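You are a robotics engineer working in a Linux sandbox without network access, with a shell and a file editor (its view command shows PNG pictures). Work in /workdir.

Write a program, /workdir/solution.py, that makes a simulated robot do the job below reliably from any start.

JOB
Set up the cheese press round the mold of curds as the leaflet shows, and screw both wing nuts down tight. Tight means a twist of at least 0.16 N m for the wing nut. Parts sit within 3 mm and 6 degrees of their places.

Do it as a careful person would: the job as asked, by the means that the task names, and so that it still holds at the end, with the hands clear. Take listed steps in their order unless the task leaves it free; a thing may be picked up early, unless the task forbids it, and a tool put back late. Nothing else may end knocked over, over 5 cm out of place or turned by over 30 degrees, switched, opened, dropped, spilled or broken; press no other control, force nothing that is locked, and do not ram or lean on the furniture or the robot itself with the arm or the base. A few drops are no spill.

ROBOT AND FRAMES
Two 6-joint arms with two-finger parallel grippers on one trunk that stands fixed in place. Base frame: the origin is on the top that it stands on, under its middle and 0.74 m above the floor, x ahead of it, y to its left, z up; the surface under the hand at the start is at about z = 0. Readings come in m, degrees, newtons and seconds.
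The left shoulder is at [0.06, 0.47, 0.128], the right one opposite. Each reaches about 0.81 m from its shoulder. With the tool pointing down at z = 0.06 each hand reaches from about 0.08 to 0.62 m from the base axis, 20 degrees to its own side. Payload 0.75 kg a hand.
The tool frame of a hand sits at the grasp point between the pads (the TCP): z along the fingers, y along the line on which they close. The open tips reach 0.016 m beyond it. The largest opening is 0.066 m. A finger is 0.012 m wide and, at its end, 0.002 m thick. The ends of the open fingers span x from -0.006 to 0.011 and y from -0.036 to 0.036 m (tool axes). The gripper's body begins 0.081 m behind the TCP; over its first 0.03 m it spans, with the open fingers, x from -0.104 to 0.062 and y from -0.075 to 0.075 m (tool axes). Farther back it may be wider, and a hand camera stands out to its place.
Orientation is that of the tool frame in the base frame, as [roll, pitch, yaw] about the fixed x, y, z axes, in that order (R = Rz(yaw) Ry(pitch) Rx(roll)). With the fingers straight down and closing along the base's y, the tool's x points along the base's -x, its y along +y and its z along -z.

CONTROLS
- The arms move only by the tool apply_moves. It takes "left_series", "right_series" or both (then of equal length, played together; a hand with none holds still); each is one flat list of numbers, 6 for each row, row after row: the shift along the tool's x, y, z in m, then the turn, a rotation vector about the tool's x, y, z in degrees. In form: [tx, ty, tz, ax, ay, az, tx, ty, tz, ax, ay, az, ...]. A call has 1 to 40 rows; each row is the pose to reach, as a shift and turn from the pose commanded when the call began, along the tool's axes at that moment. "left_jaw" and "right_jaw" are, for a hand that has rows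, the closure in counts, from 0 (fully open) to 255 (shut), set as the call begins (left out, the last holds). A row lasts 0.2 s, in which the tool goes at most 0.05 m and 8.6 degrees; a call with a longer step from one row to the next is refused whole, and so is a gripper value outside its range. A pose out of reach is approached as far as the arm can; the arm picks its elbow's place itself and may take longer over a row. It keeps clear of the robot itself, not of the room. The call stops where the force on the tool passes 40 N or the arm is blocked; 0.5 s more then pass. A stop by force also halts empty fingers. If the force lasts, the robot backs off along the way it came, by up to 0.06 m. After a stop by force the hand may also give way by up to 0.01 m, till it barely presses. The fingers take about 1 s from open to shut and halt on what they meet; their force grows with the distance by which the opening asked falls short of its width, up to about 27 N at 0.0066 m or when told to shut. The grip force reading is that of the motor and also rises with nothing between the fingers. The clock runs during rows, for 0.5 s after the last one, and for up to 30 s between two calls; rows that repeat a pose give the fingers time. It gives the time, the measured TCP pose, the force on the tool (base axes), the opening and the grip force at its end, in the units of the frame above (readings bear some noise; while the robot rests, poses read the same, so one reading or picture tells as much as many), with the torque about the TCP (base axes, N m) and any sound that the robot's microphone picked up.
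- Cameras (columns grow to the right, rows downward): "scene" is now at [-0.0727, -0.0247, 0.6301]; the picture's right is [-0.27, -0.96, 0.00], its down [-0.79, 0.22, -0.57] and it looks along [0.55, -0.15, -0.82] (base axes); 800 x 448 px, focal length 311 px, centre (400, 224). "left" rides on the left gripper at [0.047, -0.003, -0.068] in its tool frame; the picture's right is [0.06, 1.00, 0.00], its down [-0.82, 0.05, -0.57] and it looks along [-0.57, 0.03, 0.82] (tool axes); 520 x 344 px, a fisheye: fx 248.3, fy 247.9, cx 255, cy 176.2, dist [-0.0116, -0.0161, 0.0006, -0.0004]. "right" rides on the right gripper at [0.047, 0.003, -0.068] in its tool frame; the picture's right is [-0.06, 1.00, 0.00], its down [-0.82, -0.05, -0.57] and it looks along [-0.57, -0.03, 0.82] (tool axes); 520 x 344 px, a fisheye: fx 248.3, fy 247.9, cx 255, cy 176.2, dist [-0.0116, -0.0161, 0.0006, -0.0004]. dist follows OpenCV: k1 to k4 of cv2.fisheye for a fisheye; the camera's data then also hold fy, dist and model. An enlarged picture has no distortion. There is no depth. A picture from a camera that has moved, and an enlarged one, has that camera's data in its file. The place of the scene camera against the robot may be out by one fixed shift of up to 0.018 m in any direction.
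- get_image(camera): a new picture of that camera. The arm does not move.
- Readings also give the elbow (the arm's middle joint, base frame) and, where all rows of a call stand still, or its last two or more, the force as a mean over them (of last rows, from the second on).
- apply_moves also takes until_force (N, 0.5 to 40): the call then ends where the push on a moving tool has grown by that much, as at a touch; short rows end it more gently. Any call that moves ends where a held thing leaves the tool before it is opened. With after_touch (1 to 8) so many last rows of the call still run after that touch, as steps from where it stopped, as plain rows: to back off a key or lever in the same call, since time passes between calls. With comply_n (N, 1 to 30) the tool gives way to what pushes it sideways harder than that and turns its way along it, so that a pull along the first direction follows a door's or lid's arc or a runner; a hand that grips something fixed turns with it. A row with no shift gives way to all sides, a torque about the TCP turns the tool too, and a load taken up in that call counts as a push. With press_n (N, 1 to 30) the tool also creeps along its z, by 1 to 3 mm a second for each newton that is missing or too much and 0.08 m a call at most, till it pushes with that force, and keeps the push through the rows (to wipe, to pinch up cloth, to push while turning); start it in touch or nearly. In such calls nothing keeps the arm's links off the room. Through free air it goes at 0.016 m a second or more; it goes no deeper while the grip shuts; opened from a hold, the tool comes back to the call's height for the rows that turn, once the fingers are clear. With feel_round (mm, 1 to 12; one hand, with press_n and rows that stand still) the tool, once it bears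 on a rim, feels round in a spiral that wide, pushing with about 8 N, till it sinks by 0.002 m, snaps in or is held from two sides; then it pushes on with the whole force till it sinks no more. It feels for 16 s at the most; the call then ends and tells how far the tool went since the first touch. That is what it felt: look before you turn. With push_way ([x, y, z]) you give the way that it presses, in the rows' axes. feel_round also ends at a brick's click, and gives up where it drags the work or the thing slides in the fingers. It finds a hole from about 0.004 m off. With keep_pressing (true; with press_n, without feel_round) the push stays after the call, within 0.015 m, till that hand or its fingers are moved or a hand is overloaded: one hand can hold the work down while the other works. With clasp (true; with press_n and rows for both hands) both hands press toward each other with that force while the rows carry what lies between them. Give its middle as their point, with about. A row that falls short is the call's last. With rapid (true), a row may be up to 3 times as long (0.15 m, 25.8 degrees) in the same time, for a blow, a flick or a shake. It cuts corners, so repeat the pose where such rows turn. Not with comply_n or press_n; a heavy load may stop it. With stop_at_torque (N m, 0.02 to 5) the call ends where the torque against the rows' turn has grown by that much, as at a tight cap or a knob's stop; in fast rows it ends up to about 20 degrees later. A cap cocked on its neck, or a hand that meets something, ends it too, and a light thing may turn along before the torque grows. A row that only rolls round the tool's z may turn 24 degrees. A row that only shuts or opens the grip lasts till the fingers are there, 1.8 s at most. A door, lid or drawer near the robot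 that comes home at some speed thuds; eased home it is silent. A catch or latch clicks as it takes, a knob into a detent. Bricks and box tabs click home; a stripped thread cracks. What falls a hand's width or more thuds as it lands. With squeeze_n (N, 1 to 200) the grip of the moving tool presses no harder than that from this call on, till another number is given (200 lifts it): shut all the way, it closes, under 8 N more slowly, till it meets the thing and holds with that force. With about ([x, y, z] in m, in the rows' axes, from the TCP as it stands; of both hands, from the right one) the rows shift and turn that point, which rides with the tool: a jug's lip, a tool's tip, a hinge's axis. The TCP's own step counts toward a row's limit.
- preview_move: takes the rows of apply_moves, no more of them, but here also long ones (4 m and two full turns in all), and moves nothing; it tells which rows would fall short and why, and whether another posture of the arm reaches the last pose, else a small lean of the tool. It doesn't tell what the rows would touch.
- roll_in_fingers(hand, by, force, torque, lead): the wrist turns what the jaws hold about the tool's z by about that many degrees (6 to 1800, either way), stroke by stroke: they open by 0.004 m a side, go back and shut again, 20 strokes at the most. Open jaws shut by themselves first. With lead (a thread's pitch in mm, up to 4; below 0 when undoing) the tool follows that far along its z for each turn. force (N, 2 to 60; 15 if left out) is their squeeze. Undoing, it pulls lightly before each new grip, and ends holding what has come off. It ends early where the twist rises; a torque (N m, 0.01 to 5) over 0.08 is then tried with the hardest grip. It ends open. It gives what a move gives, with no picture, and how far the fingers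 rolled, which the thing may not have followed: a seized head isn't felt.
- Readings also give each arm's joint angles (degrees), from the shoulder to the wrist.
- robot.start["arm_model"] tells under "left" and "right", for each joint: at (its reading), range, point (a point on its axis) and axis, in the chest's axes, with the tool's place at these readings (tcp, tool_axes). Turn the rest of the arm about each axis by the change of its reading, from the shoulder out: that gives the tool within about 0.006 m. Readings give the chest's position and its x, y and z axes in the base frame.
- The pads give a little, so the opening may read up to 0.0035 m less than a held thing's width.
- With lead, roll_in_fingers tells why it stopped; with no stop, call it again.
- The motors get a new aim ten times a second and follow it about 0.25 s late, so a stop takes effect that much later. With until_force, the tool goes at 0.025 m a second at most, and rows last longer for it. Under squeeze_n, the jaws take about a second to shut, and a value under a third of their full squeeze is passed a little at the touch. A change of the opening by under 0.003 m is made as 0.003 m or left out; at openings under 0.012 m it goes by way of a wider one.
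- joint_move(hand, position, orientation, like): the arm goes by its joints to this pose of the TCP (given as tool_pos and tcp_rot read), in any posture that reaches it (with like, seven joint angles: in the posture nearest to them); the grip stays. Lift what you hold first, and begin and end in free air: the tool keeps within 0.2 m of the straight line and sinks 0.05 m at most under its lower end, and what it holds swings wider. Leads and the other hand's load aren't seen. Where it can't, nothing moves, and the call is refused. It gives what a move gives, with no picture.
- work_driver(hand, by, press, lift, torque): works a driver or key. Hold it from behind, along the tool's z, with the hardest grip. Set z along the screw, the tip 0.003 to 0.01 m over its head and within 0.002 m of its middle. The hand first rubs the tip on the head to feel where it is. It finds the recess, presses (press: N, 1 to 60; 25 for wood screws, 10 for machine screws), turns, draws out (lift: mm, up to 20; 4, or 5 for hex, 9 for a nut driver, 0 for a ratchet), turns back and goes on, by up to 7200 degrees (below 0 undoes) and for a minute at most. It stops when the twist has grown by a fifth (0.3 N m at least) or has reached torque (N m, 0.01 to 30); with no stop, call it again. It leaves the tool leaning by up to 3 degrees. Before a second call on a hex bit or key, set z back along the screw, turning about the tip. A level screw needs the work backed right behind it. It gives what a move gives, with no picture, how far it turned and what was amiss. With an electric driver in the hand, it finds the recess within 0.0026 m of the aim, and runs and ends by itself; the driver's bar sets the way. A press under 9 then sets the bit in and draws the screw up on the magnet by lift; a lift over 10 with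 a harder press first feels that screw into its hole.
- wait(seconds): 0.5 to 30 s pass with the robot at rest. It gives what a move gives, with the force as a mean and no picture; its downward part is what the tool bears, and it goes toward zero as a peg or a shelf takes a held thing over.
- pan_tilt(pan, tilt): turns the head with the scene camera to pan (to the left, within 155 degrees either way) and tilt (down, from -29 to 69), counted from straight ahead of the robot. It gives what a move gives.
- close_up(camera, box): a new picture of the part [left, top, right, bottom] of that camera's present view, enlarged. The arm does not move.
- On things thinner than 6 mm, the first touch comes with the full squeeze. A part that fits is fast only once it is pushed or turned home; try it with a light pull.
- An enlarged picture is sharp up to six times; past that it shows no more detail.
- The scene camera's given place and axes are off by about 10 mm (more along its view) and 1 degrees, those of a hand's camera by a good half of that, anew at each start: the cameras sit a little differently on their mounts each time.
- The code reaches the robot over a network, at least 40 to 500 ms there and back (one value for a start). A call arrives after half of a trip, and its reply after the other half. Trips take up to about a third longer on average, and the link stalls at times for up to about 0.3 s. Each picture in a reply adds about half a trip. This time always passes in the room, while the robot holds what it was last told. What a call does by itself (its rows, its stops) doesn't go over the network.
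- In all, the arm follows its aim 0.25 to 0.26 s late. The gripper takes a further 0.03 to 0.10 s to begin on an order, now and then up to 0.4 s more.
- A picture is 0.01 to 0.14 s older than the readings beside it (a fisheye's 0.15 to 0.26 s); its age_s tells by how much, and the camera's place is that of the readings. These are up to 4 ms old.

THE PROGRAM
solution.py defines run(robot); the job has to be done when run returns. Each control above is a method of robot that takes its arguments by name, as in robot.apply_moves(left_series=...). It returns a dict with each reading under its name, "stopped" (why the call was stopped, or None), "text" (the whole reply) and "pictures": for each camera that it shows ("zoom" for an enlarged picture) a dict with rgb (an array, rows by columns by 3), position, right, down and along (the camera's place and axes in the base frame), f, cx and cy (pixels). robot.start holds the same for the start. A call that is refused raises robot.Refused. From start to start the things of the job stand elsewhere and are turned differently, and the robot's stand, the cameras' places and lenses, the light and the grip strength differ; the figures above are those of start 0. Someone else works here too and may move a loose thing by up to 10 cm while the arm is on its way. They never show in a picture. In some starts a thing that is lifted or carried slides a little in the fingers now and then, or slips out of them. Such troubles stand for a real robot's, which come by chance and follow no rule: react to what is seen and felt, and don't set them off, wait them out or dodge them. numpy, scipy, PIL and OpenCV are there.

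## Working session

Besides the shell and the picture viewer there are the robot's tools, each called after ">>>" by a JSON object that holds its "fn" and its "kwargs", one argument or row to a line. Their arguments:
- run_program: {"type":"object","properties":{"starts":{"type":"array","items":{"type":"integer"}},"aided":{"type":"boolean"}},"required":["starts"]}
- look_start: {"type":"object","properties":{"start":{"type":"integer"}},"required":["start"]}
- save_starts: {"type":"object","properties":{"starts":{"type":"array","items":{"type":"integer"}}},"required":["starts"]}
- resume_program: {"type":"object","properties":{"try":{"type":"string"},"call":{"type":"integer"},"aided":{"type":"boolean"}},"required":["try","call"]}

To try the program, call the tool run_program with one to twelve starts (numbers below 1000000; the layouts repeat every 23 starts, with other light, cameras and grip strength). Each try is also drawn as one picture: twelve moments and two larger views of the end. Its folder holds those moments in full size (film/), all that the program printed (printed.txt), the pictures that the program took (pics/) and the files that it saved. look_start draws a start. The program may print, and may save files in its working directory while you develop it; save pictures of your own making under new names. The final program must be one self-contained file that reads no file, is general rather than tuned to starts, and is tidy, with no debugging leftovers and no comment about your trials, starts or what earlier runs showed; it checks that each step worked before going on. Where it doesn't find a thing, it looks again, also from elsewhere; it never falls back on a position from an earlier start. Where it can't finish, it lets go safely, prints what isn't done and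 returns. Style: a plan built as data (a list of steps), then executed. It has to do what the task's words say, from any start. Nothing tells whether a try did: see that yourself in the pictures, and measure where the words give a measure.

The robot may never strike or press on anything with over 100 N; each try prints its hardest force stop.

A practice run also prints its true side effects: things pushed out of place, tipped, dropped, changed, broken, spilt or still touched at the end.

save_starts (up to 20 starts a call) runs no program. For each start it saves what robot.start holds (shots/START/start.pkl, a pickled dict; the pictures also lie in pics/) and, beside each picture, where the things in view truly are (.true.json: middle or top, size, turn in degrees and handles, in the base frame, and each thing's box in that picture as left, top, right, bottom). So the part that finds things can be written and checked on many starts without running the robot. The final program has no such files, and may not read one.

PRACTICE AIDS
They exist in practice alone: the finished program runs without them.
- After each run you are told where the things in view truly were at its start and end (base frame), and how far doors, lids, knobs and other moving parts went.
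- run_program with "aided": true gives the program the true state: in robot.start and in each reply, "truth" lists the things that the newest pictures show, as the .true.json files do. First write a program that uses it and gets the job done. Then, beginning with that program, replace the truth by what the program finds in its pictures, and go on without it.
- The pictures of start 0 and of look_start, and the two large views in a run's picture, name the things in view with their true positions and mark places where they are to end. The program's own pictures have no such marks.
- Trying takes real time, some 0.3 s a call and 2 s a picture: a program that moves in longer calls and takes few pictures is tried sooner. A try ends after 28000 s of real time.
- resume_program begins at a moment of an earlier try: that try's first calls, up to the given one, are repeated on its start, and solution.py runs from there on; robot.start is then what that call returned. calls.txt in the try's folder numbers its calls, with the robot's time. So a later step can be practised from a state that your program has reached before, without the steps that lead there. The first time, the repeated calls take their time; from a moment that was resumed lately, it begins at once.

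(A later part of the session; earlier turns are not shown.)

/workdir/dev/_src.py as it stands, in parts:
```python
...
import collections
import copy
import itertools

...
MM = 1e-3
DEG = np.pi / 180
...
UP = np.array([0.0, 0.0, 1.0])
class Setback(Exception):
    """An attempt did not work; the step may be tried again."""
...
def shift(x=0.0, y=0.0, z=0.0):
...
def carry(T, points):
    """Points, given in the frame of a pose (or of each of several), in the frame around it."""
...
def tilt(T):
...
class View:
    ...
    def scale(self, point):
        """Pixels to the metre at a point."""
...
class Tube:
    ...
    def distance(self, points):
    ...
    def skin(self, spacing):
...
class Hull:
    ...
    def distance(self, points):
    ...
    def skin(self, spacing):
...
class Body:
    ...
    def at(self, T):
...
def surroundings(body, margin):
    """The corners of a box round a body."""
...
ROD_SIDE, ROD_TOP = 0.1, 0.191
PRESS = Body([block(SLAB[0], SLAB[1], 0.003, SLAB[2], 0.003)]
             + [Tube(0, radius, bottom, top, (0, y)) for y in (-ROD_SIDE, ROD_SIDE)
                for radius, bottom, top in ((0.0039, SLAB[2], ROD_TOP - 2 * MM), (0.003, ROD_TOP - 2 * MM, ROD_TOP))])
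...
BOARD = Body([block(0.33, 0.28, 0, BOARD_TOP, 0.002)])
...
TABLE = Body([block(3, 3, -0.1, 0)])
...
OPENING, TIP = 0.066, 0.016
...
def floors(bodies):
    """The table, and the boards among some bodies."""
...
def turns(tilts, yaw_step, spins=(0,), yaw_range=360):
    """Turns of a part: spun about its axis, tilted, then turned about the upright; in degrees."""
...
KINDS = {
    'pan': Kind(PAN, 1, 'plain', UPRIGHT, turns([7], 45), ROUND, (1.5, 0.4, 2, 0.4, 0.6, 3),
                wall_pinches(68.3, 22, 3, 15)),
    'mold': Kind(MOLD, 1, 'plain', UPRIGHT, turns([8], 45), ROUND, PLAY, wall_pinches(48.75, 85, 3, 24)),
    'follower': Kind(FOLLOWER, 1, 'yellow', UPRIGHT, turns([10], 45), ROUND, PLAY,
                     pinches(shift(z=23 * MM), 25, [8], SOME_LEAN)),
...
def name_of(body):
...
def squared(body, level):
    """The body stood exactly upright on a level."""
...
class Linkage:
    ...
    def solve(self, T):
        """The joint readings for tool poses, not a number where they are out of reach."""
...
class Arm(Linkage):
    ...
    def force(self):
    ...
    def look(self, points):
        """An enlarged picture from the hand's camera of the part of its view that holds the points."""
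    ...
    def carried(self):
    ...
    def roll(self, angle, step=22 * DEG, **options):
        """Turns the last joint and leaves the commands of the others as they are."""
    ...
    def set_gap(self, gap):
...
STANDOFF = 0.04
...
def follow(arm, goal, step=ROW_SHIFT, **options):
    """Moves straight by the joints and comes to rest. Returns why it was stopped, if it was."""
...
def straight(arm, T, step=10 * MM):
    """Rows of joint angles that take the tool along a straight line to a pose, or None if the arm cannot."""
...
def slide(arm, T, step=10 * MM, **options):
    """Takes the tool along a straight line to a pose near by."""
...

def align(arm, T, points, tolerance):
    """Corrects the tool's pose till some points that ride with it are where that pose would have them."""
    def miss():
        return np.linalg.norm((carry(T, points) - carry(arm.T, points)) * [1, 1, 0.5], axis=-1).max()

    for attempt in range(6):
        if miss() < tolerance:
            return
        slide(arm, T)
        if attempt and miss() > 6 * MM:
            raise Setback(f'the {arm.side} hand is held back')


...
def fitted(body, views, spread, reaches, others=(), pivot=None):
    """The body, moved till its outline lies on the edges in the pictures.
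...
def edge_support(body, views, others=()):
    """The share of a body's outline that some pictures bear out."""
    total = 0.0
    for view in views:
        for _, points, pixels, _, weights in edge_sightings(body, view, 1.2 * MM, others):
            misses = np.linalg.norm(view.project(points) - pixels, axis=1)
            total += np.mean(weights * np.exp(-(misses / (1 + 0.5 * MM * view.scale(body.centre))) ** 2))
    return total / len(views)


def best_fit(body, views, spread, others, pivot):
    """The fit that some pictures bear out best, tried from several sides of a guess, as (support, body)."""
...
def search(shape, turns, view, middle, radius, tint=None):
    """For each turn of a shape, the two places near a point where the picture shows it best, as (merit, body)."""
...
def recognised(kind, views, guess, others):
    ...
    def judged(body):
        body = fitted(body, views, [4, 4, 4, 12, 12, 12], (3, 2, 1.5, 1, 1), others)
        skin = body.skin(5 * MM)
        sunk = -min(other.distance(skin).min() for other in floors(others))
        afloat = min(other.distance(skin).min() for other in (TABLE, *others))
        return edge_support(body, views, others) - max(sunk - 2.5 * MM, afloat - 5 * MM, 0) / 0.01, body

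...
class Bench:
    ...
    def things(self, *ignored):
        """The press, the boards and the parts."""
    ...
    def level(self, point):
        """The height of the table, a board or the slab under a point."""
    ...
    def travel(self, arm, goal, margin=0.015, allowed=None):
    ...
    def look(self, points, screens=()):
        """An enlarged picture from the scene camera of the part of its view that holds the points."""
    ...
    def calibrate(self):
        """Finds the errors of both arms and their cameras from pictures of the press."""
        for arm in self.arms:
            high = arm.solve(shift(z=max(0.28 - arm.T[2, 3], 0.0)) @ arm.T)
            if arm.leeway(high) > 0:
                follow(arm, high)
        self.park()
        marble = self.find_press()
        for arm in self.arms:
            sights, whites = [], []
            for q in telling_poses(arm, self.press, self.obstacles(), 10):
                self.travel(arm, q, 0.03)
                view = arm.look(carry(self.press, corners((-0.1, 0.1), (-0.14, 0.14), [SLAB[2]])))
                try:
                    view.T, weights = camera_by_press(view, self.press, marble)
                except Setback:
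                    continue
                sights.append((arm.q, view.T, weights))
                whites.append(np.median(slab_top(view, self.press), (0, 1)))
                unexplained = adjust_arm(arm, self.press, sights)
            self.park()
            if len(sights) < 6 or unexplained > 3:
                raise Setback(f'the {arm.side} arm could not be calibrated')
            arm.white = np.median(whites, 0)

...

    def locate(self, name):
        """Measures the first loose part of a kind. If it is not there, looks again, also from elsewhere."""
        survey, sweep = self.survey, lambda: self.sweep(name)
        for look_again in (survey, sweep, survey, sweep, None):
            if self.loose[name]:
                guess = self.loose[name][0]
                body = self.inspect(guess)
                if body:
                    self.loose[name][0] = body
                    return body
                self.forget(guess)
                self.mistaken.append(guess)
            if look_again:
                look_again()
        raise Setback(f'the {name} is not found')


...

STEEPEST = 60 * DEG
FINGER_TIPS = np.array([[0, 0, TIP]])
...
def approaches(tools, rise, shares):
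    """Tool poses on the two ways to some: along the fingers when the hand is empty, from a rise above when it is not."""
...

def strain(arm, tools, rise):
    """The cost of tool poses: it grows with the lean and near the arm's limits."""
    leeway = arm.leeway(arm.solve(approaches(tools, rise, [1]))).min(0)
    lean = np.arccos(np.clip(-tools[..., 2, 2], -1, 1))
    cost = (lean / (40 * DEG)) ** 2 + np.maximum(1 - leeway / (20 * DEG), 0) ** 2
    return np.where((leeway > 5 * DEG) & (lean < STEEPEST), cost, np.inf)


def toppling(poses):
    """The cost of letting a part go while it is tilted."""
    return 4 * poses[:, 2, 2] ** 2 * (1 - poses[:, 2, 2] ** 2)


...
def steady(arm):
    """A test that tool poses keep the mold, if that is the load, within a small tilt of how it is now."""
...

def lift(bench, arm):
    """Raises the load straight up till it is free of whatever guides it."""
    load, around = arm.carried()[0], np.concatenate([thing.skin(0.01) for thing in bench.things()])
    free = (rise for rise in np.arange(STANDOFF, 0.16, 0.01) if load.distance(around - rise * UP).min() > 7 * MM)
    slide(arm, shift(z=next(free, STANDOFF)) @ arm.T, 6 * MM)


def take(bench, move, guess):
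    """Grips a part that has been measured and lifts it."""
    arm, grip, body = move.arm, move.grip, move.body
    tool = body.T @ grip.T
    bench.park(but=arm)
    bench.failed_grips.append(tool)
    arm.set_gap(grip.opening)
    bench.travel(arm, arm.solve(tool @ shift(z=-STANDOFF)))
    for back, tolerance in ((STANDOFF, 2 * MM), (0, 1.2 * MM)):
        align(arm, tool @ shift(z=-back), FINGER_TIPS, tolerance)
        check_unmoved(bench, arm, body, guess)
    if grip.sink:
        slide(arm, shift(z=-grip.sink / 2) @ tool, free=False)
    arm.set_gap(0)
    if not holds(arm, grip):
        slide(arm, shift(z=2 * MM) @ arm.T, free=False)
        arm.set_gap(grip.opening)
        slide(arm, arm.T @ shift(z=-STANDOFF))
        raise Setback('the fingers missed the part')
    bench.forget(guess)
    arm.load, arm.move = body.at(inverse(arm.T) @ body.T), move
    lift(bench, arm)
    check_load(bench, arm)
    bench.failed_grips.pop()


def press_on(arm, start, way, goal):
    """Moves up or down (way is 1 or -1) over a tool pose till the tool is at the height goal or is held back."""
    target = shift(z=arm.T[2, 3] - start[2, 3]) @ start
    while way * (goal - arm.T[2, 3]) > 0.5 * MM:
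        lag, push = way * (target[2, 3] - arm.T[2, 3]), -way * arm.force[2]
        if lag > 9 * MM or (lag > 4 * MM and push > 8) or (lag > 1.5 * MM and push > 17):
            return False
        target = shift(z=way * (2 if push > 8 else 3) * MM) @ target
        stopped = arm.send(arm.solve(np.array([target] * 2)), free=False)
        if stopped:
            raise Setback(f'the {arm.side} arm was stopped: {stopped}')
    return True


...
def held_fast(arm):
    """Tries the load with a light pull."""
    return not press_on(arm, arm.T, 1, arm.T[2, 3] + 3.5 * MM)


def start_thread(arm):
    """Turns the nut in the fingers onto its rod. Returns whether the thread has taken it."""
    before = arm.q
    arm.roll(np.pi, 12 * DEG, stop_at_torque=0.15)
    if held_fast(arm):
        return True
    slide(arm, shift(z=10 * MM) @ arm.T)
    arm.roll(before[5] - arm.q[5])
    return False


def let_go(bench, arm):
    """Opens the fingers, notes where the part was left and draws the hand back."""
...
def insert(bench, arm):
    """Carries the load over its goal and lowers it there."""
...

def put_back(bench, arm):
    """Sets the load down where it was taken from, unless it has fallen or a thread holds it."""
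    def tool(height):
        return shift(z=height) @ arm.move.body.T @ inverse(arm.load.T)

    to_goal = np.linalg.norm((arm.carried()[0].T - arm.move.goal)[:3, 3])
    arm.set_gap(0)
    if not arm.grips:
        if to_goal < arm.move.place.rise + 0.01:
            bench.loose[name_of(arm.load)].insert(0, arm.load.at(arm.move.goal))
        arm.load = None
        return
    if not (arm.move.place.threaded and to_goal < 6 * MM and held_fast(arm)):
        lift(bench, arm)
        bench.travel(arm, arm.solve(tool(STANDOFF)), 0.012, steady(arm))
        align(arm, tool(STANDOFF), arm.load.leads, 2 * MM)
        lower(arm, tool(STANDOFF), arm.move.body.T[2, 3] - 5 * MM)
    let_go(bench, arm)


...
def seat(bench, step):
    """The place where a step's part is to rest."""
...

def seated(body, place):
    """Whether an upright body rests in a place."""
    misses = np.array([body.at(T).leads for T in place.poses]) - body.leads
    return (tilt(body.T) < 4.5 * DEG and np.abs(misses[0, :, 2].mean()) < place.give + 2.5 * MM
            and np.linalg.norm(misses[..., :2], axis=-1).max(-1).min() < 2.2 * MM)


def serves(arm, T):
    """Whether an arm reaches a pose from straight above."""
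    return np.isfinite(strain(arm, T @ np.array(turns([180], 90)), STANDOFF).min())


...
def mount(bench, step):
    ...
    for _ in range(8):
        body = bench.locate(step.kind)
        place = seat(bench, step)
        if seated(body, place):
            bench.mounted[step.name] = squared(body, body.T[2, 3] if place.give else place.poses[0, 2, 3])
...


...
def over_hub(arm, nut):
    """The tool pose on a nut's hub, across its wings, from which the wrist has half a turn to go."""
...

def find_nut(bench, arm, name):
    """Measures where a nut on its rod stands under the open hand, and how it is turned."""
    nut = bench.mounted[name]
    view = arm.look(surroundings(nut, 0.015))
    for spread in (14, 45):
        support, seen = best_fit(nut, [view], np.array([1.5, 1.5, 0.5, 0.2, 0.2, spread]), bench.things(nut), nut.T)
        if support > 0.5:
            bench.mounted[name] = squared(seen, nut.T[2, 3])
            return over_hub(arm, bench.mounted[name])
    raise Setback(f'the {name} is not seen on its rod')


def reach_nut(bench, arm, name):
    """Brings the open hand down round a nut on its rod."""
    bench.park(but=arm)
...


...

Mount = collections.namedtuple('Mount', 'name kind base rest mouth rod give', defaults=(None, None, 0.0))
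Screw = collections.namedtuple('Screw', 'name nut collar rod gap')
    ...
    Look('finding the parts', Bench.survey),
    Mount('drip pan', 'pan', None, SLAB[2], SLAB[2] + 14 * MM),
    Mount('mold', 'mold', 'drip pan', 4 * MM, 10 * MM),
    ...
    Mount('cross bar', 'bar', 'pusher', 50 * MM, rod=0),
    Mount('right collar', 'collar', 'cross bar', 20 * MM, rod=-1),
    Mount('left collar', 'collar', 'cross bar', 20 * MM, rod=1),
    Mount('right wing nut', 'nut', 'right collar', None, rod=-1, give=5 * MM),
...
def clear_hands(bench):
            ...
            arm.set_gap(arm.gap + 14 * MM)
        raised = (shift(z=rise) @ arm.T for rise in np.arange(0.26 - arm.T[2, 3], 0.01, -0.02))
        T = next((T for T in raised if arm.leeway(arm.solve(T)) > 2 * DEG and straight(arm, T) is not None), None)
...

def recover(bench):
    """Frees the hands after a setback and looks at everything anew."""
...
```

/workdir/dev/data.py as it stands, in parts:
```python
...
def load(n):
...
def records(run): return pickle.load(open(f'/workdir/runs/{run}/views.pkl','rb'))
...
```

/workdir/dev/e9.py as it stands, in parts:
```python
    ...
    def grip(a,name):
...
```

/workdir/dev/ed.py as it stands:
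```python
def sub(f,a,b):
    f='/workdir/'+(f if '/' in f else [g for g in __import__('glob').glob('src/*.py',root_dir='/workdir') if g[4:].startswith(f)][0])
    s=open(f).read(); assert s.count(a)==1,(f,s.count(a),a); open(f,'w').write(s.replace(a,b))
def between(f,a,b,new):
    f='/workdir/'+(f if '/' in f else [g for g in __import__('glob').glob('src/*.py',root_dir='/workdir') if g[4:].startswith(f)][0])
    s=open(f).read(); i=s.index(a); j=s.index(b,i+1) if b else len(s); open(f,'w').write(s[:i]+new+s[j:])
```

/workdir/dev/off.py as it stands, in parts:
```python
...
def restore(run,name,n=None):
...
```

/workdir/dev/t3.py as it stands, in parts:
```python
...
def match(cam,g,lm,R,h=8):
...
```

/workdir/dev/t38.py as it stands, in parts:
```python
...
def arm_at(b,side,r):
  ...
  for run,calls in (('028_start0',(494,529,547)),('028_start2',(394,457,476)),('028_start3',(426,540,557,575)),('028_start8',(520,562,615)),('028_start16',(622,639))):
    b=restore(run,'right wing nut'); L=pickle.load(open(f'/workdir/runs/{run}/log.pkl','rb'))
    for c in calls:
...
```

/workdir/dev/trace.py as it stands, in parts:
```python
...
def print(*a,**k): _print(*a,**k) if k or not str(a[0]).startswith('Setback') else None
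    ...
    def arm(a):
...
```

View /workdir/pics/a.png

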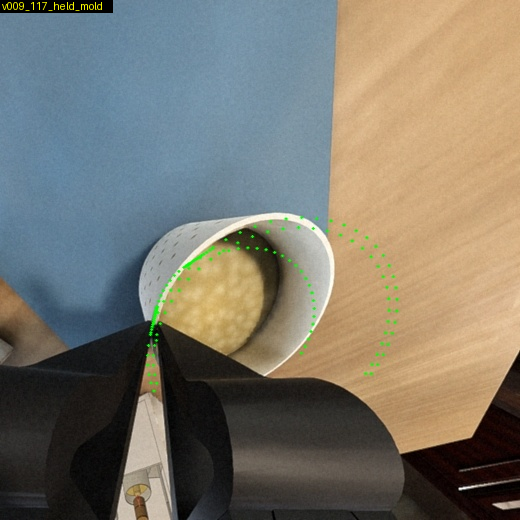

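```bash
cd /workdir; cat > dev/t43.py <<'E'
import pickle,glob,sys,numpy as np
for d in sorted(sum([glob.glob(f'/workdir/runs/{r}*') for r in sys.argv[1:]],[])):
    L=pickle.load(open(d+'/log.pkl','rb')); sh=[i for i,(n,k,r) in enumerate(L[:200]) if k.get('left_jaw')==255 and r['left_finger_gap']<.008]
    if len(sh)<2: continue
    i0=[i for i in sh if L[i][2]['left_tool_pos'][2]>.06][0]; out=[]
    for n,k,r in L[i0-2:i0+14]:
        t=[t for t in r.get('truth') or [] if 'mold' in t['name']]
        if n=='apply_moves' and t: out.append(f"{t[0]['tilt']}/{r['left_ft_force'][2]:.0f}")
    r=L[i0][2]; t=[t for t in r['truth'] if 'mold' in t['name']][0]; t0=[t for t in L[i0-2][2]['truth'] if 'mold' in t['name']][0]
    print(d[-11:],r['left_tool_pos'],r['left_tcp_rot'],r['left_finger_gap'],r['left_gripper_force'],(np.array(t['centre'])-t0['centre']).round(3)*1000,' '.join(out))
E
python3 dev/t43.py 031 028 027 026 025
```

```text
/025_start0 [0.4377, 0.2568, 0.0882] [-178.0, 1.4, 144.7] 0.0032 26.9 [-1.  2.  0.] 0/3 0/6 2/-7 1/-9 2/-6 2/-3 2/-6 2/-2 2/-4 2/-6 3/-8 2/-5 2/-7
025_start16 [0.4272, 0.2569, 0.0872] [178.8, -0.5, 134.6] 0.0037 31.7 [-2.  2.  0.] 0/3 0/5 1/-8 0/-9 1/-2 1/-6 0/-7 0/-8 0/-3 0/-3 0/-4 0/-2 0/-3
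025_start19 [0.4174, 0.3632, 0.0876] [-179.4, 1.4, 127.5] 0.0027 28.9 [-2.  3.  0.] 0/2 1/4 1/-8 1/-8 1/-3 1/-7 0/-4 0/-2 0/-2 0/-6 0/-1 0/-1 0/-2
/028_start0 [0.4389, 0.2573, 0.0885] [-178.7, 2.4, 148.9] 0.0035 26.8 [-3.  4.  0.] 0/2 0/7 1/-8 1/-9 1/-4 1/-4 0/-6 1/-9 0/-6 0/-3 0/-2 0/-2 0/-2
028_start16 [0.4141, 0.2761, 0.0881] [179.8, -0.6, 107.0] 0.0025 32.3 [0. 2. 0.] 0/3 0/5 2/-8 1/-9 2/-6 0/-4 0/-5 0/-7 0/-2 0/-2 0/-7 0/-4 0/-2
028_start19 [0.4972, 0.4162, 0.0865] [179.3, -1.5, -59.2] 0.0033 29.0 [ 0. -2.  0.] 0/2 1/7 0/-9 0/-9 1/-7 1/-6 1/-6 0/-2 0/-6 0/-5 0/-3 0/-6 0/-4
/028_start2 [0.4215, 0.3237, 0.0861] [-179.9, -0.6, 130.2] 0.0036 27.9 [-2.  2.  0.] 0/-0 0/-1 2/-8 1/-7 1/-2 0/-3 0/-5 0/-2 0/-3 0/-1 0/-1 0/-2 0/-2
/028_start3 [0.4462, 0.321, 0.0861] [-180.0, 0.4, 121.9] 0.0029 33.0 [-1.  0.  0.] 0/1 0/0 2/-8 1/-8 1/-2 0/-4 0/-3 0/-3 1/-2 0/-2 0/-3 0/-2 0/-1
/028_start8 [0.396, 0.282, 0.088] [177.6, -0.2, 108.6] 0.0027 33.3 [0. 2. 0.] 0/2 0/4 1/-9 1/-10 1/-2 2/-3 3/-4 3/-7 3/-3 3/-3 3/-2 3/5 3/-2
/031_start1 [0.3678, 0.3049, 0.0887] [-176.4, 1.8, 112.8] 0.0026 25.1 [0. 1. 0.] 0/2 0/6 2/-8 1/-8 2/-6 0/-5 0/-3 0/-2 0/-3 0/-7 0/-8 0/-6 0/-3
031_start10 [0.3177, 0.2829, 0.0888] [-177.1, -0.5, 112.1] 0.0036 25.4 [-1.  4.  0.] 0/2 0/5 1/-8 0/-8 1/-6 0/-7 0/-5 1/-4 1/-3 1/-2 0/-2 0/-3 0/1
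031_start12 [0.5111, 0.3881, 0.0868] [179.1, 2.1, -65.6] 0.0036 32.6 [ 1. -1.  0.] 0/1 0/6 0/-8 0/-8 2/-6 0/-3 0/-3 0/-2 1/-5 1/-5 0/-6 0/-3 0/-2
031_start14 [0.397, 0.2324, 0.0878] [178.0, 0.0, 105.4] 0.0027 29.8 [-1.  3.  0.] 0/-0 0/1 1/-9 1/-5 1/-3 0/-9 1/-2 0/-5 0/-3 1/-4 0/-6 0/-4 0/-3
031_start16 [0.4227, 0.2605, 0.0856] [179.1, -1.2, 130.6] 0.0028 31.9 [-5.  4.  0.] 0/-0 0/0 1/-8 1/-9 1/-6 1/-3 1/-7 2/-3 1/-3 2/-7 2/-6 2/-2 2/-6
031_start19 [0.498, 0.4154, 0.0836] [178.8, -1.0, -61.1] 0.0036 29.3 [ 0. -2.  0.] 0/3 0/3 0/-8 1/-8 2/-6 0/-2 0/-3 0/-1 0/-4 0/-2 0/-4 0/-3 0/-6
/031_start4 [0.4409, 0.3123, 0.0878] [-179.2, 1.3, 141.1] 0.0036 33.1 [-3.  2.  0.] 0/2 0/3 11/-7 12/-6 23/-9 20/8 18/16 18/16 18/17 23/-8 15/9 20/5 19/11 19/10
/031_start5 [0.3887, 0.3024, 0.0867] [179.0, 0.7, 127.1] 0.0028 22.8 [-2.  3.  0.] 0/2 0/5 2/-8 1/-8 1/-6 0/-7 0/-3 0/-5 0/-6 1/-5 1/-3 1/-3 0/-3
/031_start6 [0.2501, -0.0179, 0.0787] [179.9, 0.4, 62.4] 0.0031 32.5 [0. 0. 0.] 0/-2 0/-3 0/-4 0/-4 0/-0 0/-2 0/-3 0/1 0/1 0/1 0/1 0/1 0/-0 0/2 0/0 0/1
/031_start7 [0.3698, 0.3928, 0.0883] [176.9, 0.1, 122.7] 0.0035 33.3 [0. 1. 0.] 0/2 0/5 2/-9 1/-8 1/-3 1/-2 1/-5 1/-8 1/-4 0/-2 0/-4 0/4 0/11
/031_start8 [0.3955, 0.2834, 0.0866] [178.0, 0.2, 106.0] 0.0027 32.9 [0. 0. 0.] 0/2 0/6 2/-8 1/-9 1/-2 1/-3 0/-8 1/-3 1/-3 1/-3 0/-2 0/-0 0/-5
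/031_start9 [0.364, 0.2146, 0.0861] [179.6, -0.1, 100.9] 0.003 33.5 [0. 4. 0.] 0/2 0/4 1/-8 1/-2 1/-3 0/-5 0/-3 0/-3 0/-6 1/-5 0/-4 0/-4 0/-4
```

```bash
cd /workdir; python3 - <<'E'
import pickle
L=pickle.load(open(f'/workdir/runs/031_start14/log.pkl','rb'))
for i,(n,k,r) in list(enumerate(L))[527:550]:
    t=[t for t in r.get('truth') or [] if 'nut' in t['name'] and t['centre'][1]>0]
    if n!='close_up': print(i,{a:b for a,b in k.items() if 'series' not in a and a!='box'},r.get('left_tool_pos'),r.get('left_ft_force'),r.get('left_finger_gap'),t and (t[0]['centre'][2],t[0]['yaw']),(r['stopped'] or '')[:50])
E
grep -h " thread " runs/031*/trace.txt runs/028*/*.txt | cut -c1-100; grep -h "held nut.*gap 5" runs/031*/trace.txt | awk '{print $4}' | sort -n | uniq -c | head -20 | tr '\n' ' '; ls runs/031_start16/v*_80[2]_* ; python3 dev/mont.py pics/a.png 3 400 $(ls runs/031_start16/v*_802_* | head -2) $(ls runs/031_start16/v*held_nut* | awk -F_ '$3<712' | tail -4)
```

```text
527 {} [0.3042, 0.0465, 0.2116] [4.5, -7.6, 2.5] 0.0168 (0.204, -160.0) 
528 {} [0.3041, 0.0467, 0.2101] [4.2, -8.4, 4.8] 0.0168 (0.203, -160.0) 
529 {} [0.3044, 0.0468, 0.2093] [2.1, -4.2, 12.3] 0.0168 (0.202, -161.0) 
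530 {'stop_at_torque': 0.15} [0.3048, 0.0469, 0.2076] [0.2, -0.2, 9.9] 0.0168 (0.201, 18.0) 
531 {} [0.3049, 0.0468, 0.2077] [-3.4, 5.2, -8.0] 0.0168 (0.201, 18.0) 
532 {} [0.3046, 0.0467, 0.2121] [-4.1, 5.4, -18.8] 0.0168 (0.201, 18.0) 
533 {} [0.3047, 0.0463, 0.2122] [-5.6, 9.5, -16.5] 0.0168 (0.201, 18.0) 
534 {} [0.3043, 0.0464, 0.2133] [-0.2, 0.1, -6.4] 0.0168 (0.202, -166.0) 
535 {} [0.3042, 0.0464, 0.2133] [5.9, -10.8, -8.8] 0.0168 (0.202, -166.0) 
536 {} [0.3042, 0.0464, 0.2137] [2.4, -3.7, -16.4] 0.0168 (0.202, -166.0) 
537 {} [0.3044, 0.0461, 0.2143] [4.2, -7.4, -15.5] 0.0168 (0.202, -167.0) 
538 {} [0.3044, 0.0462, 0.2145] [6.8, -14.3, -8.2] 0.0168 (0.202, -168.0) 
539 {} [0.3045, 0.0462, 0.2146] [6.3, -12.6, -14.4] 0.0168 (0.202, -168.0) 
540 {} [0.3045, 0.0462, 0.2146] [10.3, -20.3, -0.7] 0.0168 (0.202, -168.0) 
542 {} [0.3038, 0.0463, 0.2155] [8.4, -15.7, -7.7] 0.0164 (0.202, -168.0) 
543 {} [0.3037, 0.0462, 0.2156] [9.5, -18.3, -1.9] 0.0164 (0.202, -168.0) 
544 {} [0.3038, 0.0463, 0.2157] [5.6, -13.0, -9.2] 0.0164 (0.202, -168.0) 
545 {} [0.3042, 0.0465, 0.2161] [4.6, -11.8, -11.3] 0.0164 (0.202, -171.0) 
546 {} [0.3041, 0.0466, 0.2176] [4.5, -7.5, -18.6] 0.016 (0.202, -177.0) 
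547 {} [0.3028, 0.0486, 0.2587] [-1.3, -0.1, -0.1] 0.0 (0.202, -174.0) stopped in row 1 (left hand): the held thing left 
548 {'left_jaw': 255} [0.3028, 0.0486, 0.2587] [0.1, 0.2, -0.3] 0.0 (0.202, -174.0) 
549 {} [0.2556, 0.5571, 0.2962] [3.7, 0.8, 2.3] 0.0 (0.202, -174.0) 
[453]   thread True dz -0.8 [ -2.4  -3.3 -14.1] gap 16.9 err [ 0.02 -0.27 -0.49]
[536]   thread True dz -2.4 [  0.9  -0.1 -18.7] gap 15.8 err [-0.17 -0.23 -1.7 ]
[381]   thread True dz -1.5 [  0.4  -0.6 -15.5] gap 16.9 err [ 0.2  -0.47 -0.75]
[443]   thread True dz -4.0 [ -2.    1.5 -17.4] gap 15.9 err [ 0.21  0.64 -3.56]
[462]   thread True dz -1.5 [ -0.7  -1.2 -18.6] gap 15.8 err [ 0.2  -1.66 -0.13]
[611]   thread True dz -1.5 [  0.9  -1.8 -17.1] gap 16.9 err [-0.03 -1.25 -1.18]
[445]   thread True dz -1.6 [  0.4   0.2 -16.5] gap 16.4 err [ 0.13 -0.17 -1.09]
[534]   thread False dz 4.1 [-0.2  0.1 -6.4] gap 16.8 err [0.25 0.22 3.64]
[524]   thread True dz -1.3 [  0.7   1.9 -18. ] gap 17.0 err [ 0.23 -0.5  -1.13]
[615]   thread True dz -1.9 [ -1.7   4.4 -16.6] gap 16.7 err [-0.73  0.21 -1.78]
[474]   thread True dz -2.9 [  0.3   1.2 -14.9] gap 15.6 err [-1.53 -0.25 -1.26]
[617]   thread True dz -3.2 [  1.4  -2.5 -15.9] gap 15.6 err [-0.55  0.22 -2.65]
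[479]   thread True dz -1.0 [  2.    1.3 -18.3] gap 16.7 err [ 0.1  -0.26 -0.45]
[567]   thread True dz -2.8 [  3.5  -6.7 -12.4] gap 16.4 err [-0.13  0.07 -1.13]
[462]   thread True dz -1.3 [ -2.1  -3.2 -20. ] gap 16.6 err [-0.2  -0.1  -0.82]
[685]   thread True dz -3.3 [  1.9  -2.4 -16.8] gap 15.7 err [-0.75 -0.34 -1.85]
[443]   thread True dz -0.9 [  3.1   4.3 -16. ] gap 17.0 err [-0.3  -0.05 -0.26]
[587]   thread True dz -0.9 [ -4.8   7.1 -10.5] gap 15.6 err [-0.44  0.44 -0.33]
[695]   thread True dz -1.9 [-1.3 -4.8 -8.2] gap 15.6 err [-0.41 -0.   -0.96]
[438]   thread True dz -1.3 [-3.5 -6.7 -9.1] gap 16.8 err [ 0.37 -0.88 -0.09]
[528]   thread True dz -1.0 [  1.7  -0.5 -19.1] gap 15.6 err [-0.29  0.06 -0.57]
[404]   thread True dz -1.0 [ -1.2  -1.2 -24.1] gap 16.9 err [ 0.2  -0.37 -0.44]
[619]   thread False dz 16.3 [ 0.3 -0.4 -2.2] gap 15.8 err [-4.24 -0.81 -0.98]
[628]   thread True dz -1.2 [  2.7  -2.8 -17.6] gap 15.8 err [ 0.13  0.75 -0.38]
      1 0.41       3 0.42       2 0.44      12 0.45       3 0.46       2 0.47       1 0.49       1 0.50       1 0.53       1 0.54       1 0.57 runs/031_start16/v117_802_held_nut.jpg
runs/031_start16/v118_802_held_nut.jpg
```

View /workdir/pics/a.png

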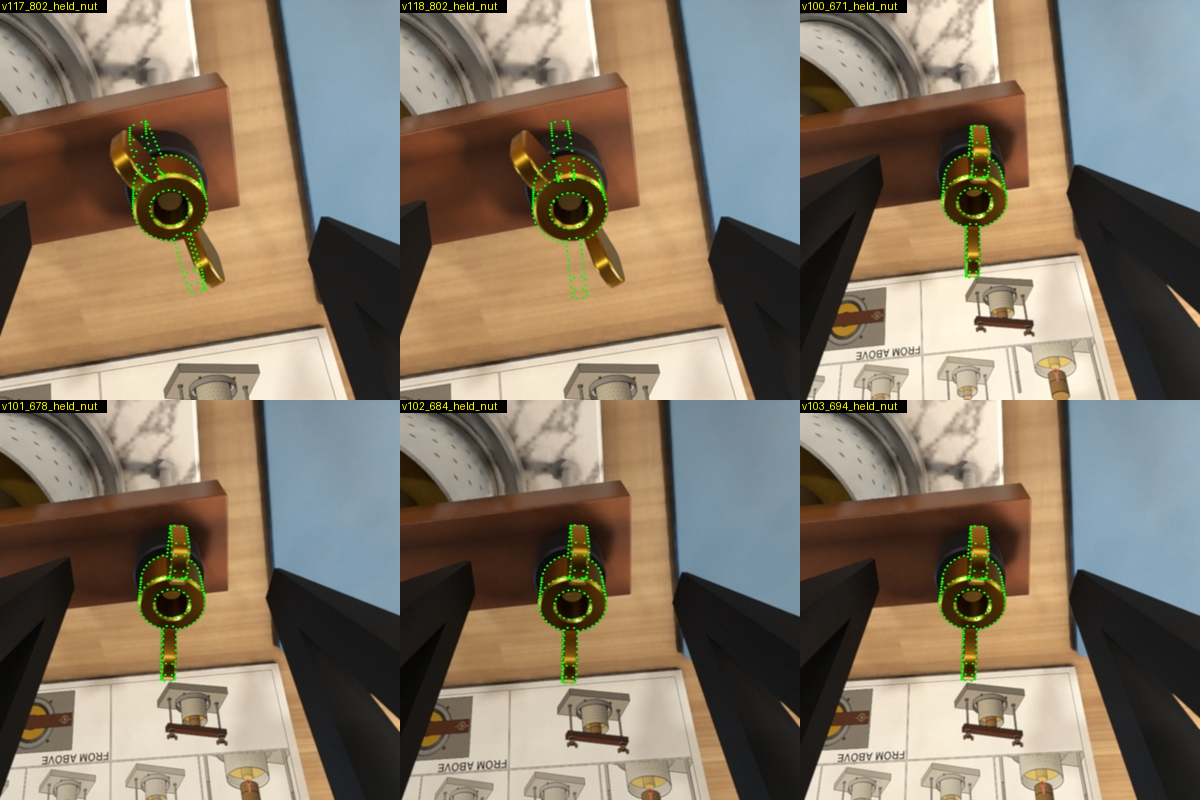

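```bash
cd /workdir/dev; python3 - <<'E'
from ed import *
# hysteresis
between('i_handle','def strain(arm, tools, rise):','def toppling','''def strain(arm, tools, rise):
    """The cost of tool poses: it grows with the lean and near the arm's limits. An empty hand keeps some to spare."""
    spare = 0.0 if arm.load else 5 * DEG
    leeway = arm.leeway(arm.solve(approaches(tools, rise, [1]))).min(0)
    lean = np.arccos(np.clip(-tools[..., 2, 2], -1, 1))
    cost = (lean / (40 * DEG)) ** 2 + np.maximum(1 - leeway / (20 * DEG), 0) ** 2
    return np.where((leeway > 1.5 * DEG + spare) & (lean < STEEPEST - spare), cost, np.inf)


''')
sub('i_handle','STEEPEST = 60 * DEG','STEEPEST = 65 * DEG')
between('i_handle','def lift(bench, arm):','def take(','''def lift(bench, arm):
    """Raises the load straight up till it is free of whatever guides it."""
    load, around = arm.carried()[0], np.concatenate([thing.skin(0.01) for thing in bench.things()])
    free = (rise for rise in np.arange(STANDOFF, 0.16, 0.01) if load.distance(around - rise * UP).min() > 7 * MM)
    rise_by(arm, next(free, STANDOFF), 6 * MM)


''')
sub('e_motion','def align(arm, T, points, tolerance):','''def rise_by(arm, height, step=10 * MM):
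    """Raises the tool straight up by a height, or by as much of it as the arm can."""
    for rise in np.arange(height, 5 * MM, -0.01):
        T = shift(z=rise) @ arm.T
        if arm.leeway(arm.solve(T)) > 0.5 * DEG and straight(arm, T) is not None:
            slide(arm, T, step)
            return


def align(arm, T, points, tolerance):''')
sub('e_motion',"        if attempt and miss() > 6 * MM:","        if attempt and miss() > (3 if np.linalg.norm(arm.force) > 15 else 6) * MM:")
sub('i_handle',"        target = shift(z=way * (2 if push > 8 else 3) * MM) @ target",
"        target = shift(z=way * np.clip(way * (goal - arm.T[2, 3]), 1.5 * MM, (2 if push > 8 else 3) * MM)) @ target")
sub('i_handle',"    return not press_on(arm, arm.T, 1, arm.T[2, 3] + 3.5 * MM)","    return not press_on(arm, arm.T, 1, arm.T[2, 3] + 7 * MM) or arm.force[2] < -14")
sub('i_handle',"    slide(arm, shift(z=10 * MM) @ arm.T)\n    arm.roll(before[5]","    rise_by(arm, 7 * MM)\n    arm.roll(before[5]")
between('i_handle','def put_back(bench, arm):',None,'''def put_back(bench, arm):
    """Sets the load down where it was taken from, unless it has fallen or a thread holds it."""
    move, body = arm.move, arm.carried()[0]
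    origin = move.body.T @ move.grip.T
    arm.set_gap(0)
    if not arm.grips:
        bench.loose[name_of(body)].insert(0, body.at(move.goal))
        arm.load = None
        return
    if not (move.place.threaded and np.linalg.norm((body.T - move.goal)[:3, 3]) < 0.01 and held_fast(arm)):
        if np.linalg.norm((arm.T - origin)[:2, 3]) > 0.01:
            lift(bench, arm)
            above = arm.solve(shift(z=np.array([1.75, 1]) * STANDOFF) @ origin)
            bench.travel(arm, above[int(arm.leeway(above[0]) < 3 * DEG)], 0.012, steady(arm))
        press_on(arm, origin, -1, origin[2, 3] - MM)
    let_go(bench, arm)
''')
between('k_plan',"        raised = (shift(z=rise)","def recover","""        with contextlib.suppress(Setback):
            rise_by(arm, 0.26 - arm.T[2, 3])


""")
sub('a_math','import copy\n','import contextlib\nimport copy\n')
sub('h_bench',"""            high = arm.solve(shift(z=max(0.28 - arm.T[2, 3], 0.0)) @ arm.T)
            if arm.leeway(high) > 0:
                follow(arm, high)
""","""            rise_by(arm, 0.28 - arm.T[2, 3], 20 * MM)
""")
# the rocking bar
between('k_plan','def seated(body, place):','def serves','''def seated(body, place, sway):
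    """Whether an upright body rests in a place, which may have rocked up or down by sway."""
    misses = np.array([body.at(T).leads for T in place.poses]) - body.leads
    return (tilt(body.T) < 4.5 * DEG + sway / ROD_SIDE and np.abs(misses[0, :, 2].mean()) < place.give + sway + 2.5 * MM
            and np.linalg.norm(misses[..., :2], axis=-1).max(-1).min() < 2.2 * MM)


''')
sub('k_plan',"""        body = bench.locate(step.kind)
        place = seat(bench, step)
        if seated(body, place):""","""        body = bench.locate(step.kind, seat(bench, step).poses[0])
        place = seat(bench, step)
        if seated(body, place, step.sway):""")
sub('k_plan',"'name kind base rest mouth rod give', defaults=(None, None, 0.0))","'name kind base rest mouth rod give sway', defaults=(None, None, 0.0, 0.0))")
sub('k_plan',"20 * MM, rod=-1),","20 * MM, rod=-1, sway=8 * MM),")
sub('k_plan',"20 * MM, rod=1),","20 * MM, rod=1, sway=8 * MM),")
between('h_bench','    def locate(self, name):','            if self.loose[name]:','''    def locate(self, name, goal):
        """Measures the first loose part of a kind. If it is not there, looks again, from elsewhere and at its goal."""
        def sweep():
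            self.sweep(name)

        def at_goal():
            self.loose[name].insert(0, KINDS[name].shape.at(goal))

        for look_again in (self.survey, at_goal, sweep, self.survey, sweep, None):
''')
between('k_plan','def find_nut(bench, arm, name):','def reach_nut','''def find_nut(bench, arm, name):
    """Measures where a nut on its rod stands under the open hand, and how it is turned."""
    nut, others = bench.mounted[name], bench.things(bench.mounted[name])
    views, spread = [arm.look(surroundings(nut, 0.015))], np.array([1.5, 1.5, 0.5, 0.2, 0.2, 10])
    starts = [fitted(nut.at(nut.T @ T), views, spread, (3, 2, 1), others, nut.T) for T in turns([0], 12, yaw_range=180)]
    start = max(starts, key=lambda body: edge_support(body, views, others))
    support, seen = best_fit(start, views, spread, others, start.T)
    if support < 0.4:
        raise Setback(f'the {name} is not seen on its rod')
    bench.mounted[name] = squared(seen, nut.T[2, 3])
    return over_hub(arm, bench.mounted[name])


''')
sub('f_search',"        sunk = -min(other.distance(skin).min() for other in floors(others))",
"        sunk = -min(other.distance(skin).min() for other in (TABLE, *others)\n                    if other.solids in (TABLE.solids, BOARD.solids, PRESS.solids))")
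sub('f_fit',"            total += np.mean(weights * np.exp(-(misses / (1 + 0.5 * MM * view.scale(body.centre))) ** 2))",
"            borne = weights * np.exp(-(misses / (1 + 0.5 * MM * view.scale(body.centre))) ** 2)\n            total += borne.sum() / max(len(borne), 25)")
E
cd ..; python3 dev/sm.py 031_start1 031_start6 031_start7 | cut -c1-330 | grep -v "^031_start1[46]" | awk '/^031/{p=($1!="031_start14")} p' | head -70
```

```text
031_start1 
  [177] pusher t2r-1 r w42/58 gc0.0  lean 2/0 ->318,-45 t0
  [345] nut t91r-19 r w16/25 gc1.2  s G:wing lean 12/55 ->374,-406 t30 !![359] right arm was stopped: held thing left tool @insert.lower.press_on
  [369] nut t127r-0 r w42/56 gc4.0 s G:scoop lean 45/52 ->373,-405 t30
  [369] nut t127r-0 r w42/56 gc0.4  s G:tips lean 15/23 ->150,118 t90
  [398] nut t92r-20 l w16/25 gc1.2  s G:wing lean 19/49 ->146,80 t30 !![468] right arm was stopped: held thing left tool @take.lift.slide
  [483] nut t91r18 r w16/25 gc1.0  s G:wing lean 27/47 ->142,-86 t30
031_start10 
  [179] pusher t1r0 r w42/58 gc0.0  lean 1/0 ->292,9 t0
  [334] nut t91r1 r w42/56 gc0.2  s G:tips lean 16/45 ->367,-405 t30
  [396] nut t91r-19 r w16/25 gc1.4  s G:wing lean 27/47 ->134,-78 t30
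031_start12 
  [175] pusher t0r-0 r w42/58 gc0.0  lean 15/15 ->312,40 t0
  [314] collar t38r1 r w22/36 gc0.0  lean 30/37 ->141,77 t30
  [381] nut t92r19 r w16/25 gc1.4  s G:wing lean 18/49 ->306,-372 t30
  [402] nut t92r18 r w16/25 gc1.0  s G:wing lean 19/49 ->305,-373 t30 !![429] right arm was stopped: held thing left tool @take.lift.slide
  [478] nut t90r2 r w42/56 gc0.4  s G:tips lean 37/23 ->136,-84 t30 !![526] left arm was stopped: held thing left tool @insert.lower.press_on
  [544] nut t90r-19 l w13/23 gc0.3 2 s G:hub lean 11/30 ->276,260 t90
  [570] nut t92r-18 l w16/25 gc1.0  s G:wing lean 19/49 ->276,272 t30
  [187] pusher t0r-0 r w42/58 gc0.0  lean 0/0 ->322,-49 t0 !![281] part has been moved @mount.take.check_unmoved
  [370] nut t132r1 r w42/56 gc4.0 s G:scoop lean 49/52 ->374,-414 t30
  [370] nut t132r1 r w13/23 gc0.3 3 s G:hub lean 42/0 ->380,-404 t90
  [397] nut t91r19 r w16/25 gc1.0  s G:wing lean 18/49 ->306,-372 t30
  [456] nut t144r-1 r w13/23 gc0.3 4 s G:hub lean 54/0 ->146,-10 t90
  [482] nut t91r-19 l w16/25 gc1.2  s G:wing lean 18/49 ->275,267 t30 !![547] left arm was stopped: held thing left tool @insert.align.slide !![588] no grip is free @persist.mount.next_move !![667] nut is not found @persist.mount.locate !![721] no grip is free @persist.mount.next_move !![730] no grip is free @persist.mount.next_
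  [178] pusher t90r-2 r w42/58 gc0.0  lean 17/15 ->152,-22 t90
  [207] pusher t89r-9 l w42/58 gc0.4  lean 52/28 ->141,-36 t10 !![219] part is not seen in fingers @mount.take.check_load
  [246] pusher t88r5 l w42/58 gc0.0  lean 31/50 ->137,83 t10 !![256] part sits too crookedly in fingers @mount.insert.goal_for
  [289] pusher t89r-16 l w42/58 gc0.4  lean 32/50 ->137,83 t10
  [314] pusher t1r-0 r w42/58 gc0.0  lean 7/8 ->301,-70 t0
  [478] nut t92r-1 r w16/25 gc1.4  s G:wing lean 22/51 ->364,-408 t30
  [563] nut t91r-18 r w16/25 gc1.2  s G:wing lean 12/51 ->135,-83 t30 !![802] left wing nut is not seen on its rod @screw.reach_nut.find_nut !![810] left wing nut is not seen on its rod @screw.reach_nut.find_nut !![818] left wing nut is not seen on its rod @screw.reach_nut.find_nut !![826] left wing nut is not seen on its rod @s
031_start19 
  [176] pusher t90r-23 r w42/58 gc0.0  lean 37/42 ->142,-4 t10
  [202] pusher t0r0 l w42/58 gc0.0  lean 0/0 ->301,48 t0
  [348] collar t0r-0 r w22/36 gc0.2  lean 0/0 ->140,-40 t0
  [414] nut t92r19 r w16/25 gc1.4  s G:wing lean 13/51 ->275,-273 t30 !![423] right arm was stopped: held thing left tool @mount.insert.travel
  [433] nut t91r-18 r w16/25 gc1.2  s G:wing lean 18/49 ->378,-294 t30
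  [516] nut t89r19 r w13/23 gc0.8 9 s G:hub lean 20/0 ->280,-264 t90
  [541] nut t90r-19 r w16/25 gc1.2  s G:wing lean 17/49 ->134,-82 t30
  [564] nut t91r19 r w16/25 gc1.2  s G:wing lean 11/51 ->138,-86 t30
031_start6  !![81] left hand is held back @mount.insert.align !![314] part has been moved @mount.take.check_unmoved !![367] part sits too crookedly in fingers @mount.insert.goal_for
  [430] nut t88r-1 r w42/50 gc1.0  s G:tips lean 20/37 ->144,-132 t30
  [511] nut t90r-0 r w16/25 gc1.4  s G:wing lean 20/51 ->135,-83 t30
031_start7 
  [175] pusher t0r0 r w42/58 gc0.0  lean 15/15 ->308,40 t0
  [213] pusher t3r1 l w42/58 gc0.0  lean 3/0 ->308,40 t0
  [334] collar t1r-1 r w22/36 gc0.2  lean 1/0 ->140,-40 t0
  [403] nut t92r20 r w16/25 gc1.2  s G:wing lean 14/55 ->275,-273 t30 !![410] right arm was stopped: held thing left tool @take.lift.slide
  [420] nut t92r25 r w16/25 gc1.0  s G:wing lean 24/47 ->296,-366 t30
  [473] nut t91r0 r w16/25 gc1.4  s G:wing lean 10/55 ->137,-85 t30 !![484] part sits too crookedly in fingers @mount.insert.goal_for
  [518] nut t90r-18 r w16/25 gc1.2  s G:wing lean 11/55 ->135,-83 t30
  [543] nut t91r17 l w16/25 gc1.2  s G:wing lean 12/51 ->306,368 t30 !![556] left arm was stopped: held thing left tool @take.lift.slide
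  [567] nut t92r19 l w16/25 gc1.2  s G:wing lean 12/55 ->373,405 t30 !![579] left arm was stopped: held thing left tool @take.lift.slide
  [591] nut t91r20 l w16/25 gc1.2  s G:wing lean 17/49 ->306,370 t30 !![607] left arm was stopped: held thing left tool @mount.insert.travel
  [618] nut t88r-17 l w13/23 gc1.0 5 s G:hub lean 27/10 ->308,362 t90
  [640] nut t92r19 l w16/25 gc1.2  s G:wing lean 13/51 ->306,372 t30 !![652] left arm was stopped: held thing left tool @insert.lower.press_on
```

```bash
cd /workdir/dev; cat > t44.py <<'E'
from t38 import *
import re
for run in sorted(sum([glob.glob('/workdir/runs/'+r+'*') for r in sys.argv[1:]],[])):
    run=run.split('/')[-1]; TR=open(f'/workdir/runs/{run}/trace.txt').read().split('\n'); L=pickle.load(open(f'/workdir/runs/{run}/log.pkl','rb')); b=None
    for j,l in enumerate(TR):
        m=re.match(r'\[(\d+)\] +move (\w+) .*open (\d+) gripcost ([\d.]+) lean (\d+) (\d+) .* (\d+) [\d.]+ s G:wing',l)
        if not m or int(m[7])>45: continue
        if b is None: b=restore(run,'sv' if run[:3]=='029' else 'drip pan')
        side=m[2]; c=int(m[1]); seen=[x for x in TR[:j] if ' seen ' in x and 'SETB' not in x][-1]; res=''; e=len(L)
        for x in TR[j+1:]:
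            if 'SETBACK' in x: res+=x[x.index('['):x.index(']')+1]+x.split("'")[-4][:8]+'.'+x.split("'")[-2]+' '
            elif ' seen ' in x: res+='t'+re.search(r'tilt (\d+)',x)[1]; e=int(x[1:x.index(']')]); break
        sh=[i for i in range(c,e) if L[i][1].get(side+'_jaw')==255]
        if not sh: continue
        i=sh[0]; a=arm_at(b,side,L[i][2]); T=a.T; gaps=[round(L[k][2][side+'_finger_gap']*1000,1) for k in range(i,e) if L[k][0]=='apply_moves']
        gs=[g for n,g in enumerate(gaps) if n==0 or abs(g-gaps[n-1])>.5][:4]
        r=[r for r in records(run) if r['tag']=='seen' and r['call']<=c][-1] if 0 else None
        cen=np.array(re.search(r'\[ *([-\d.]+) +([-\d.]+) +([-\d.]+) *\] tilt',seen).groups(),float)*MM; lev=b.level(cen)
        tips=[carry(T,[[x,s*a.gap/2,TIP] for x in(-.006,.007)])[:,2].min()/MM-lev/MM for s in(-1,1)]
        held=[re.search(r'held nut (.*\]) gap',x)[1] for x in TR[j+1:j+3] if 'held nut' in x][:1]
        print(run[4:],c,side[0],re.search(r'roll -?\d+',seen)[0],'gc',m[4],'lean',m[5],m[6],f'tips {tips[0]:.1f} {tips[1]:.1f} F {L[i][2][side+"_gripper_force"]:.0f} fz {a.force[2]:.0f}',gs,re.sub(' +',' ',''.join(held)),res)
E
python3 t44.py 031
```

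```text
start1 345 r roll -19 gc 1.20 lean 12 55 tips 8.9 11.6 F 25 fz 0 [14.5, 0.0] 0.84 [ 0.2 0.4 -1.1 0.4 1.4 0.9] [359]lower.press_on t127
start1 398 l roll -20 gc 1.20 lean 19 49 tips 11.4 8.2 F 25 fz 1 [14.5, 25.3] 0.80 [ 2. -0.4 -2.1 -1.8 -3.6 -0.6] t3
start1 483 r roll 18 gc 1.00 lean 27 47 tips 5.2 7.6 F 25 fz 2 [14.5, 25.5] 0.78 [ 0. 0. 0.1 -0.8 0.3 -1.5] t1
start10 396 r roll -19 gc 1.40 lean 27 47 tips 10.3 7.5 F 25 fz 3 [14.6, 24.6] 0.80 [-1.5 0.4 0.3 2.3 4.2 2.2] t2
start12 381 r roll 19 gc 1.40 lean 18 49 tips 11.3 8.4 F 33 fz 1 [14.4, 10.1, 20.9] 0.84 [ 1.8 -0.2 -2.8 -1.7 0.6 -0.1] t91
start12 402 r roll 18 gc 1.00 lean 19 49 tips 4.1 6.9 F 33 fz 5 [14.4, 24.1, 25.2] 0.78 [-0.4 -1. 0.1 -2.5 2.3 -1.6] t1
start12 570 l roll -18 gc 1.00 lean 19 49 tips 4.0 6.8 F 33 fz -0 [14.4, 24.5] 0.83 [ 0.8 -0.1 -3. 1.9 2.3 -0.4] t0
start14 397 r roll 19 gc 1.00 lean 18 49 tips 8.4 5.6 F 29 fz -0 [14.4, 12.1, 20.3, 22.2] 0.85 [ 0.8 0.2 -1.9 -1.5 1.7 -0.1] t1
start14 482 l roll -19 gc 1.20 lean 18 49 tips 7.1 9.8 F 29 fz 1 [14.4, 9.7, 20.3] 0.86 [ 0.6 1.6 -2.7 2. 2.1 2.2] t0
start16 478 r roll -1 gc 1.40 lean 22 51 tips 2.7 3.0 F 32 fz 4 [14.6, 25.1] 0.72 [-0.1 -0.4 -0.5 -2.2 0.3 -0.6] t0
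start16 563 r roll -18 gc 1.20 lean 12 51 tips 8.8 11.6 F 32 fz 4 [14.3, 13.9, 23.9] 0.77 [-0.3 -0.1 -1.8 0.6 3.4 -2.1] t0
start19 414 r roll 19 gc 1.40 lean 13 51 tips 12.1 9.1 F 29 fz 2 [14.4, 0.0] 0.83 [ 0.6 -1.7 -1.4 -0.9 0.2 -1.8] [423]insert.travel t91
start19 433 r roll -18 gc 1.20 lean 18 49 tips 5.6 8.3 F 30 fz 3 [14.7, 12.0, 23.1] 0.80 [ 0.9 -0. -3.5 1.7 3.5 -1.3] t4
start19 541 r roll -19 gc 1.20 lean 17 49 tips 5.6 8.1 F 29 fz 5 [14.4, 11.4, 21.6, 22.2] 0.85 [ 0.8 -0.3 -2.8 0.9 1.6 -0.9] t90
start19 564 r roll 19 gc 1.20 lean 11 51 tips 8.1 5.4 F 28 fz 3 [14.4, 24.6] 0.78 [ 0.6 0.5 0.3 0.4 -1.8 1.7] t0
start6 511 r roll -0 gc 1.40 lean 20 51 tips 3.2 3.1 F 33 fz 5 [14.6, 24.5] 0.71 [-0.1 0.2 -2. 3.5 1.1 1.2] t2
start7 403 r roll 20 gc 1.20 lean 14 55 tips 11.2 8.2 F 33 fz 3 [14.1, 0.0]  [410]lift.slide t92
start7 420 r roll 25 gc 1.00 lean 24 47 tips 5.8 9.6 F 33 fz 4 [14.4, 24.0] 0.82 [-1.2 0.5 0.6 1.9 1.6 -0.6] t5
start7 473 r roll 0 gc 1.40 lean 10 55 tips 3.7 3.4 F 34 fz 2 [14.4, 23.7, 24.6] 0.79 [ 0.4 1. -3.2 -0.1 3.5 2.2] [484]insert.goal_for t89
start7 518 r roll -18 gc 1.20 lean 11 55 tips 7.3 9.6 F 33 fz 4 [14.4, 0.0, 10.9] 0.82 [ 0.3 -0.4 -1.4 -1.8 0.5 0.8] t91
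start7 543 l roll 17 gc 1.20 lean 12 51 tips 10.4 8.0 F 34 fz -0 [14.4, 0.0]  [556]lift.slide t91
start7 567 l roll 19 gc 1.20 lean 12 55 tips 9.7 7.0 F 33 fz -0 [14.4, 0.0]  [579]lift.slide t90
start7 591 l roll 20 gc 1.20 lean 17 49 tips 10.1 7.4 F 33 fz 0 [14.4, 0.0] 0.81 [ 1.1 -0.6 -3.1 -1.3 1.4 -1.4] [607]insert.travel t88
start7 640 l roll 19 gc 1.20 lean 13 51 tips 9.8 6.9 F 32 fz 2 [14.4, 0.0] 0.82 [ 1.1 -0.7 -3.4 1.5 1.3 -2. ] [652]lower.press_on t1
```

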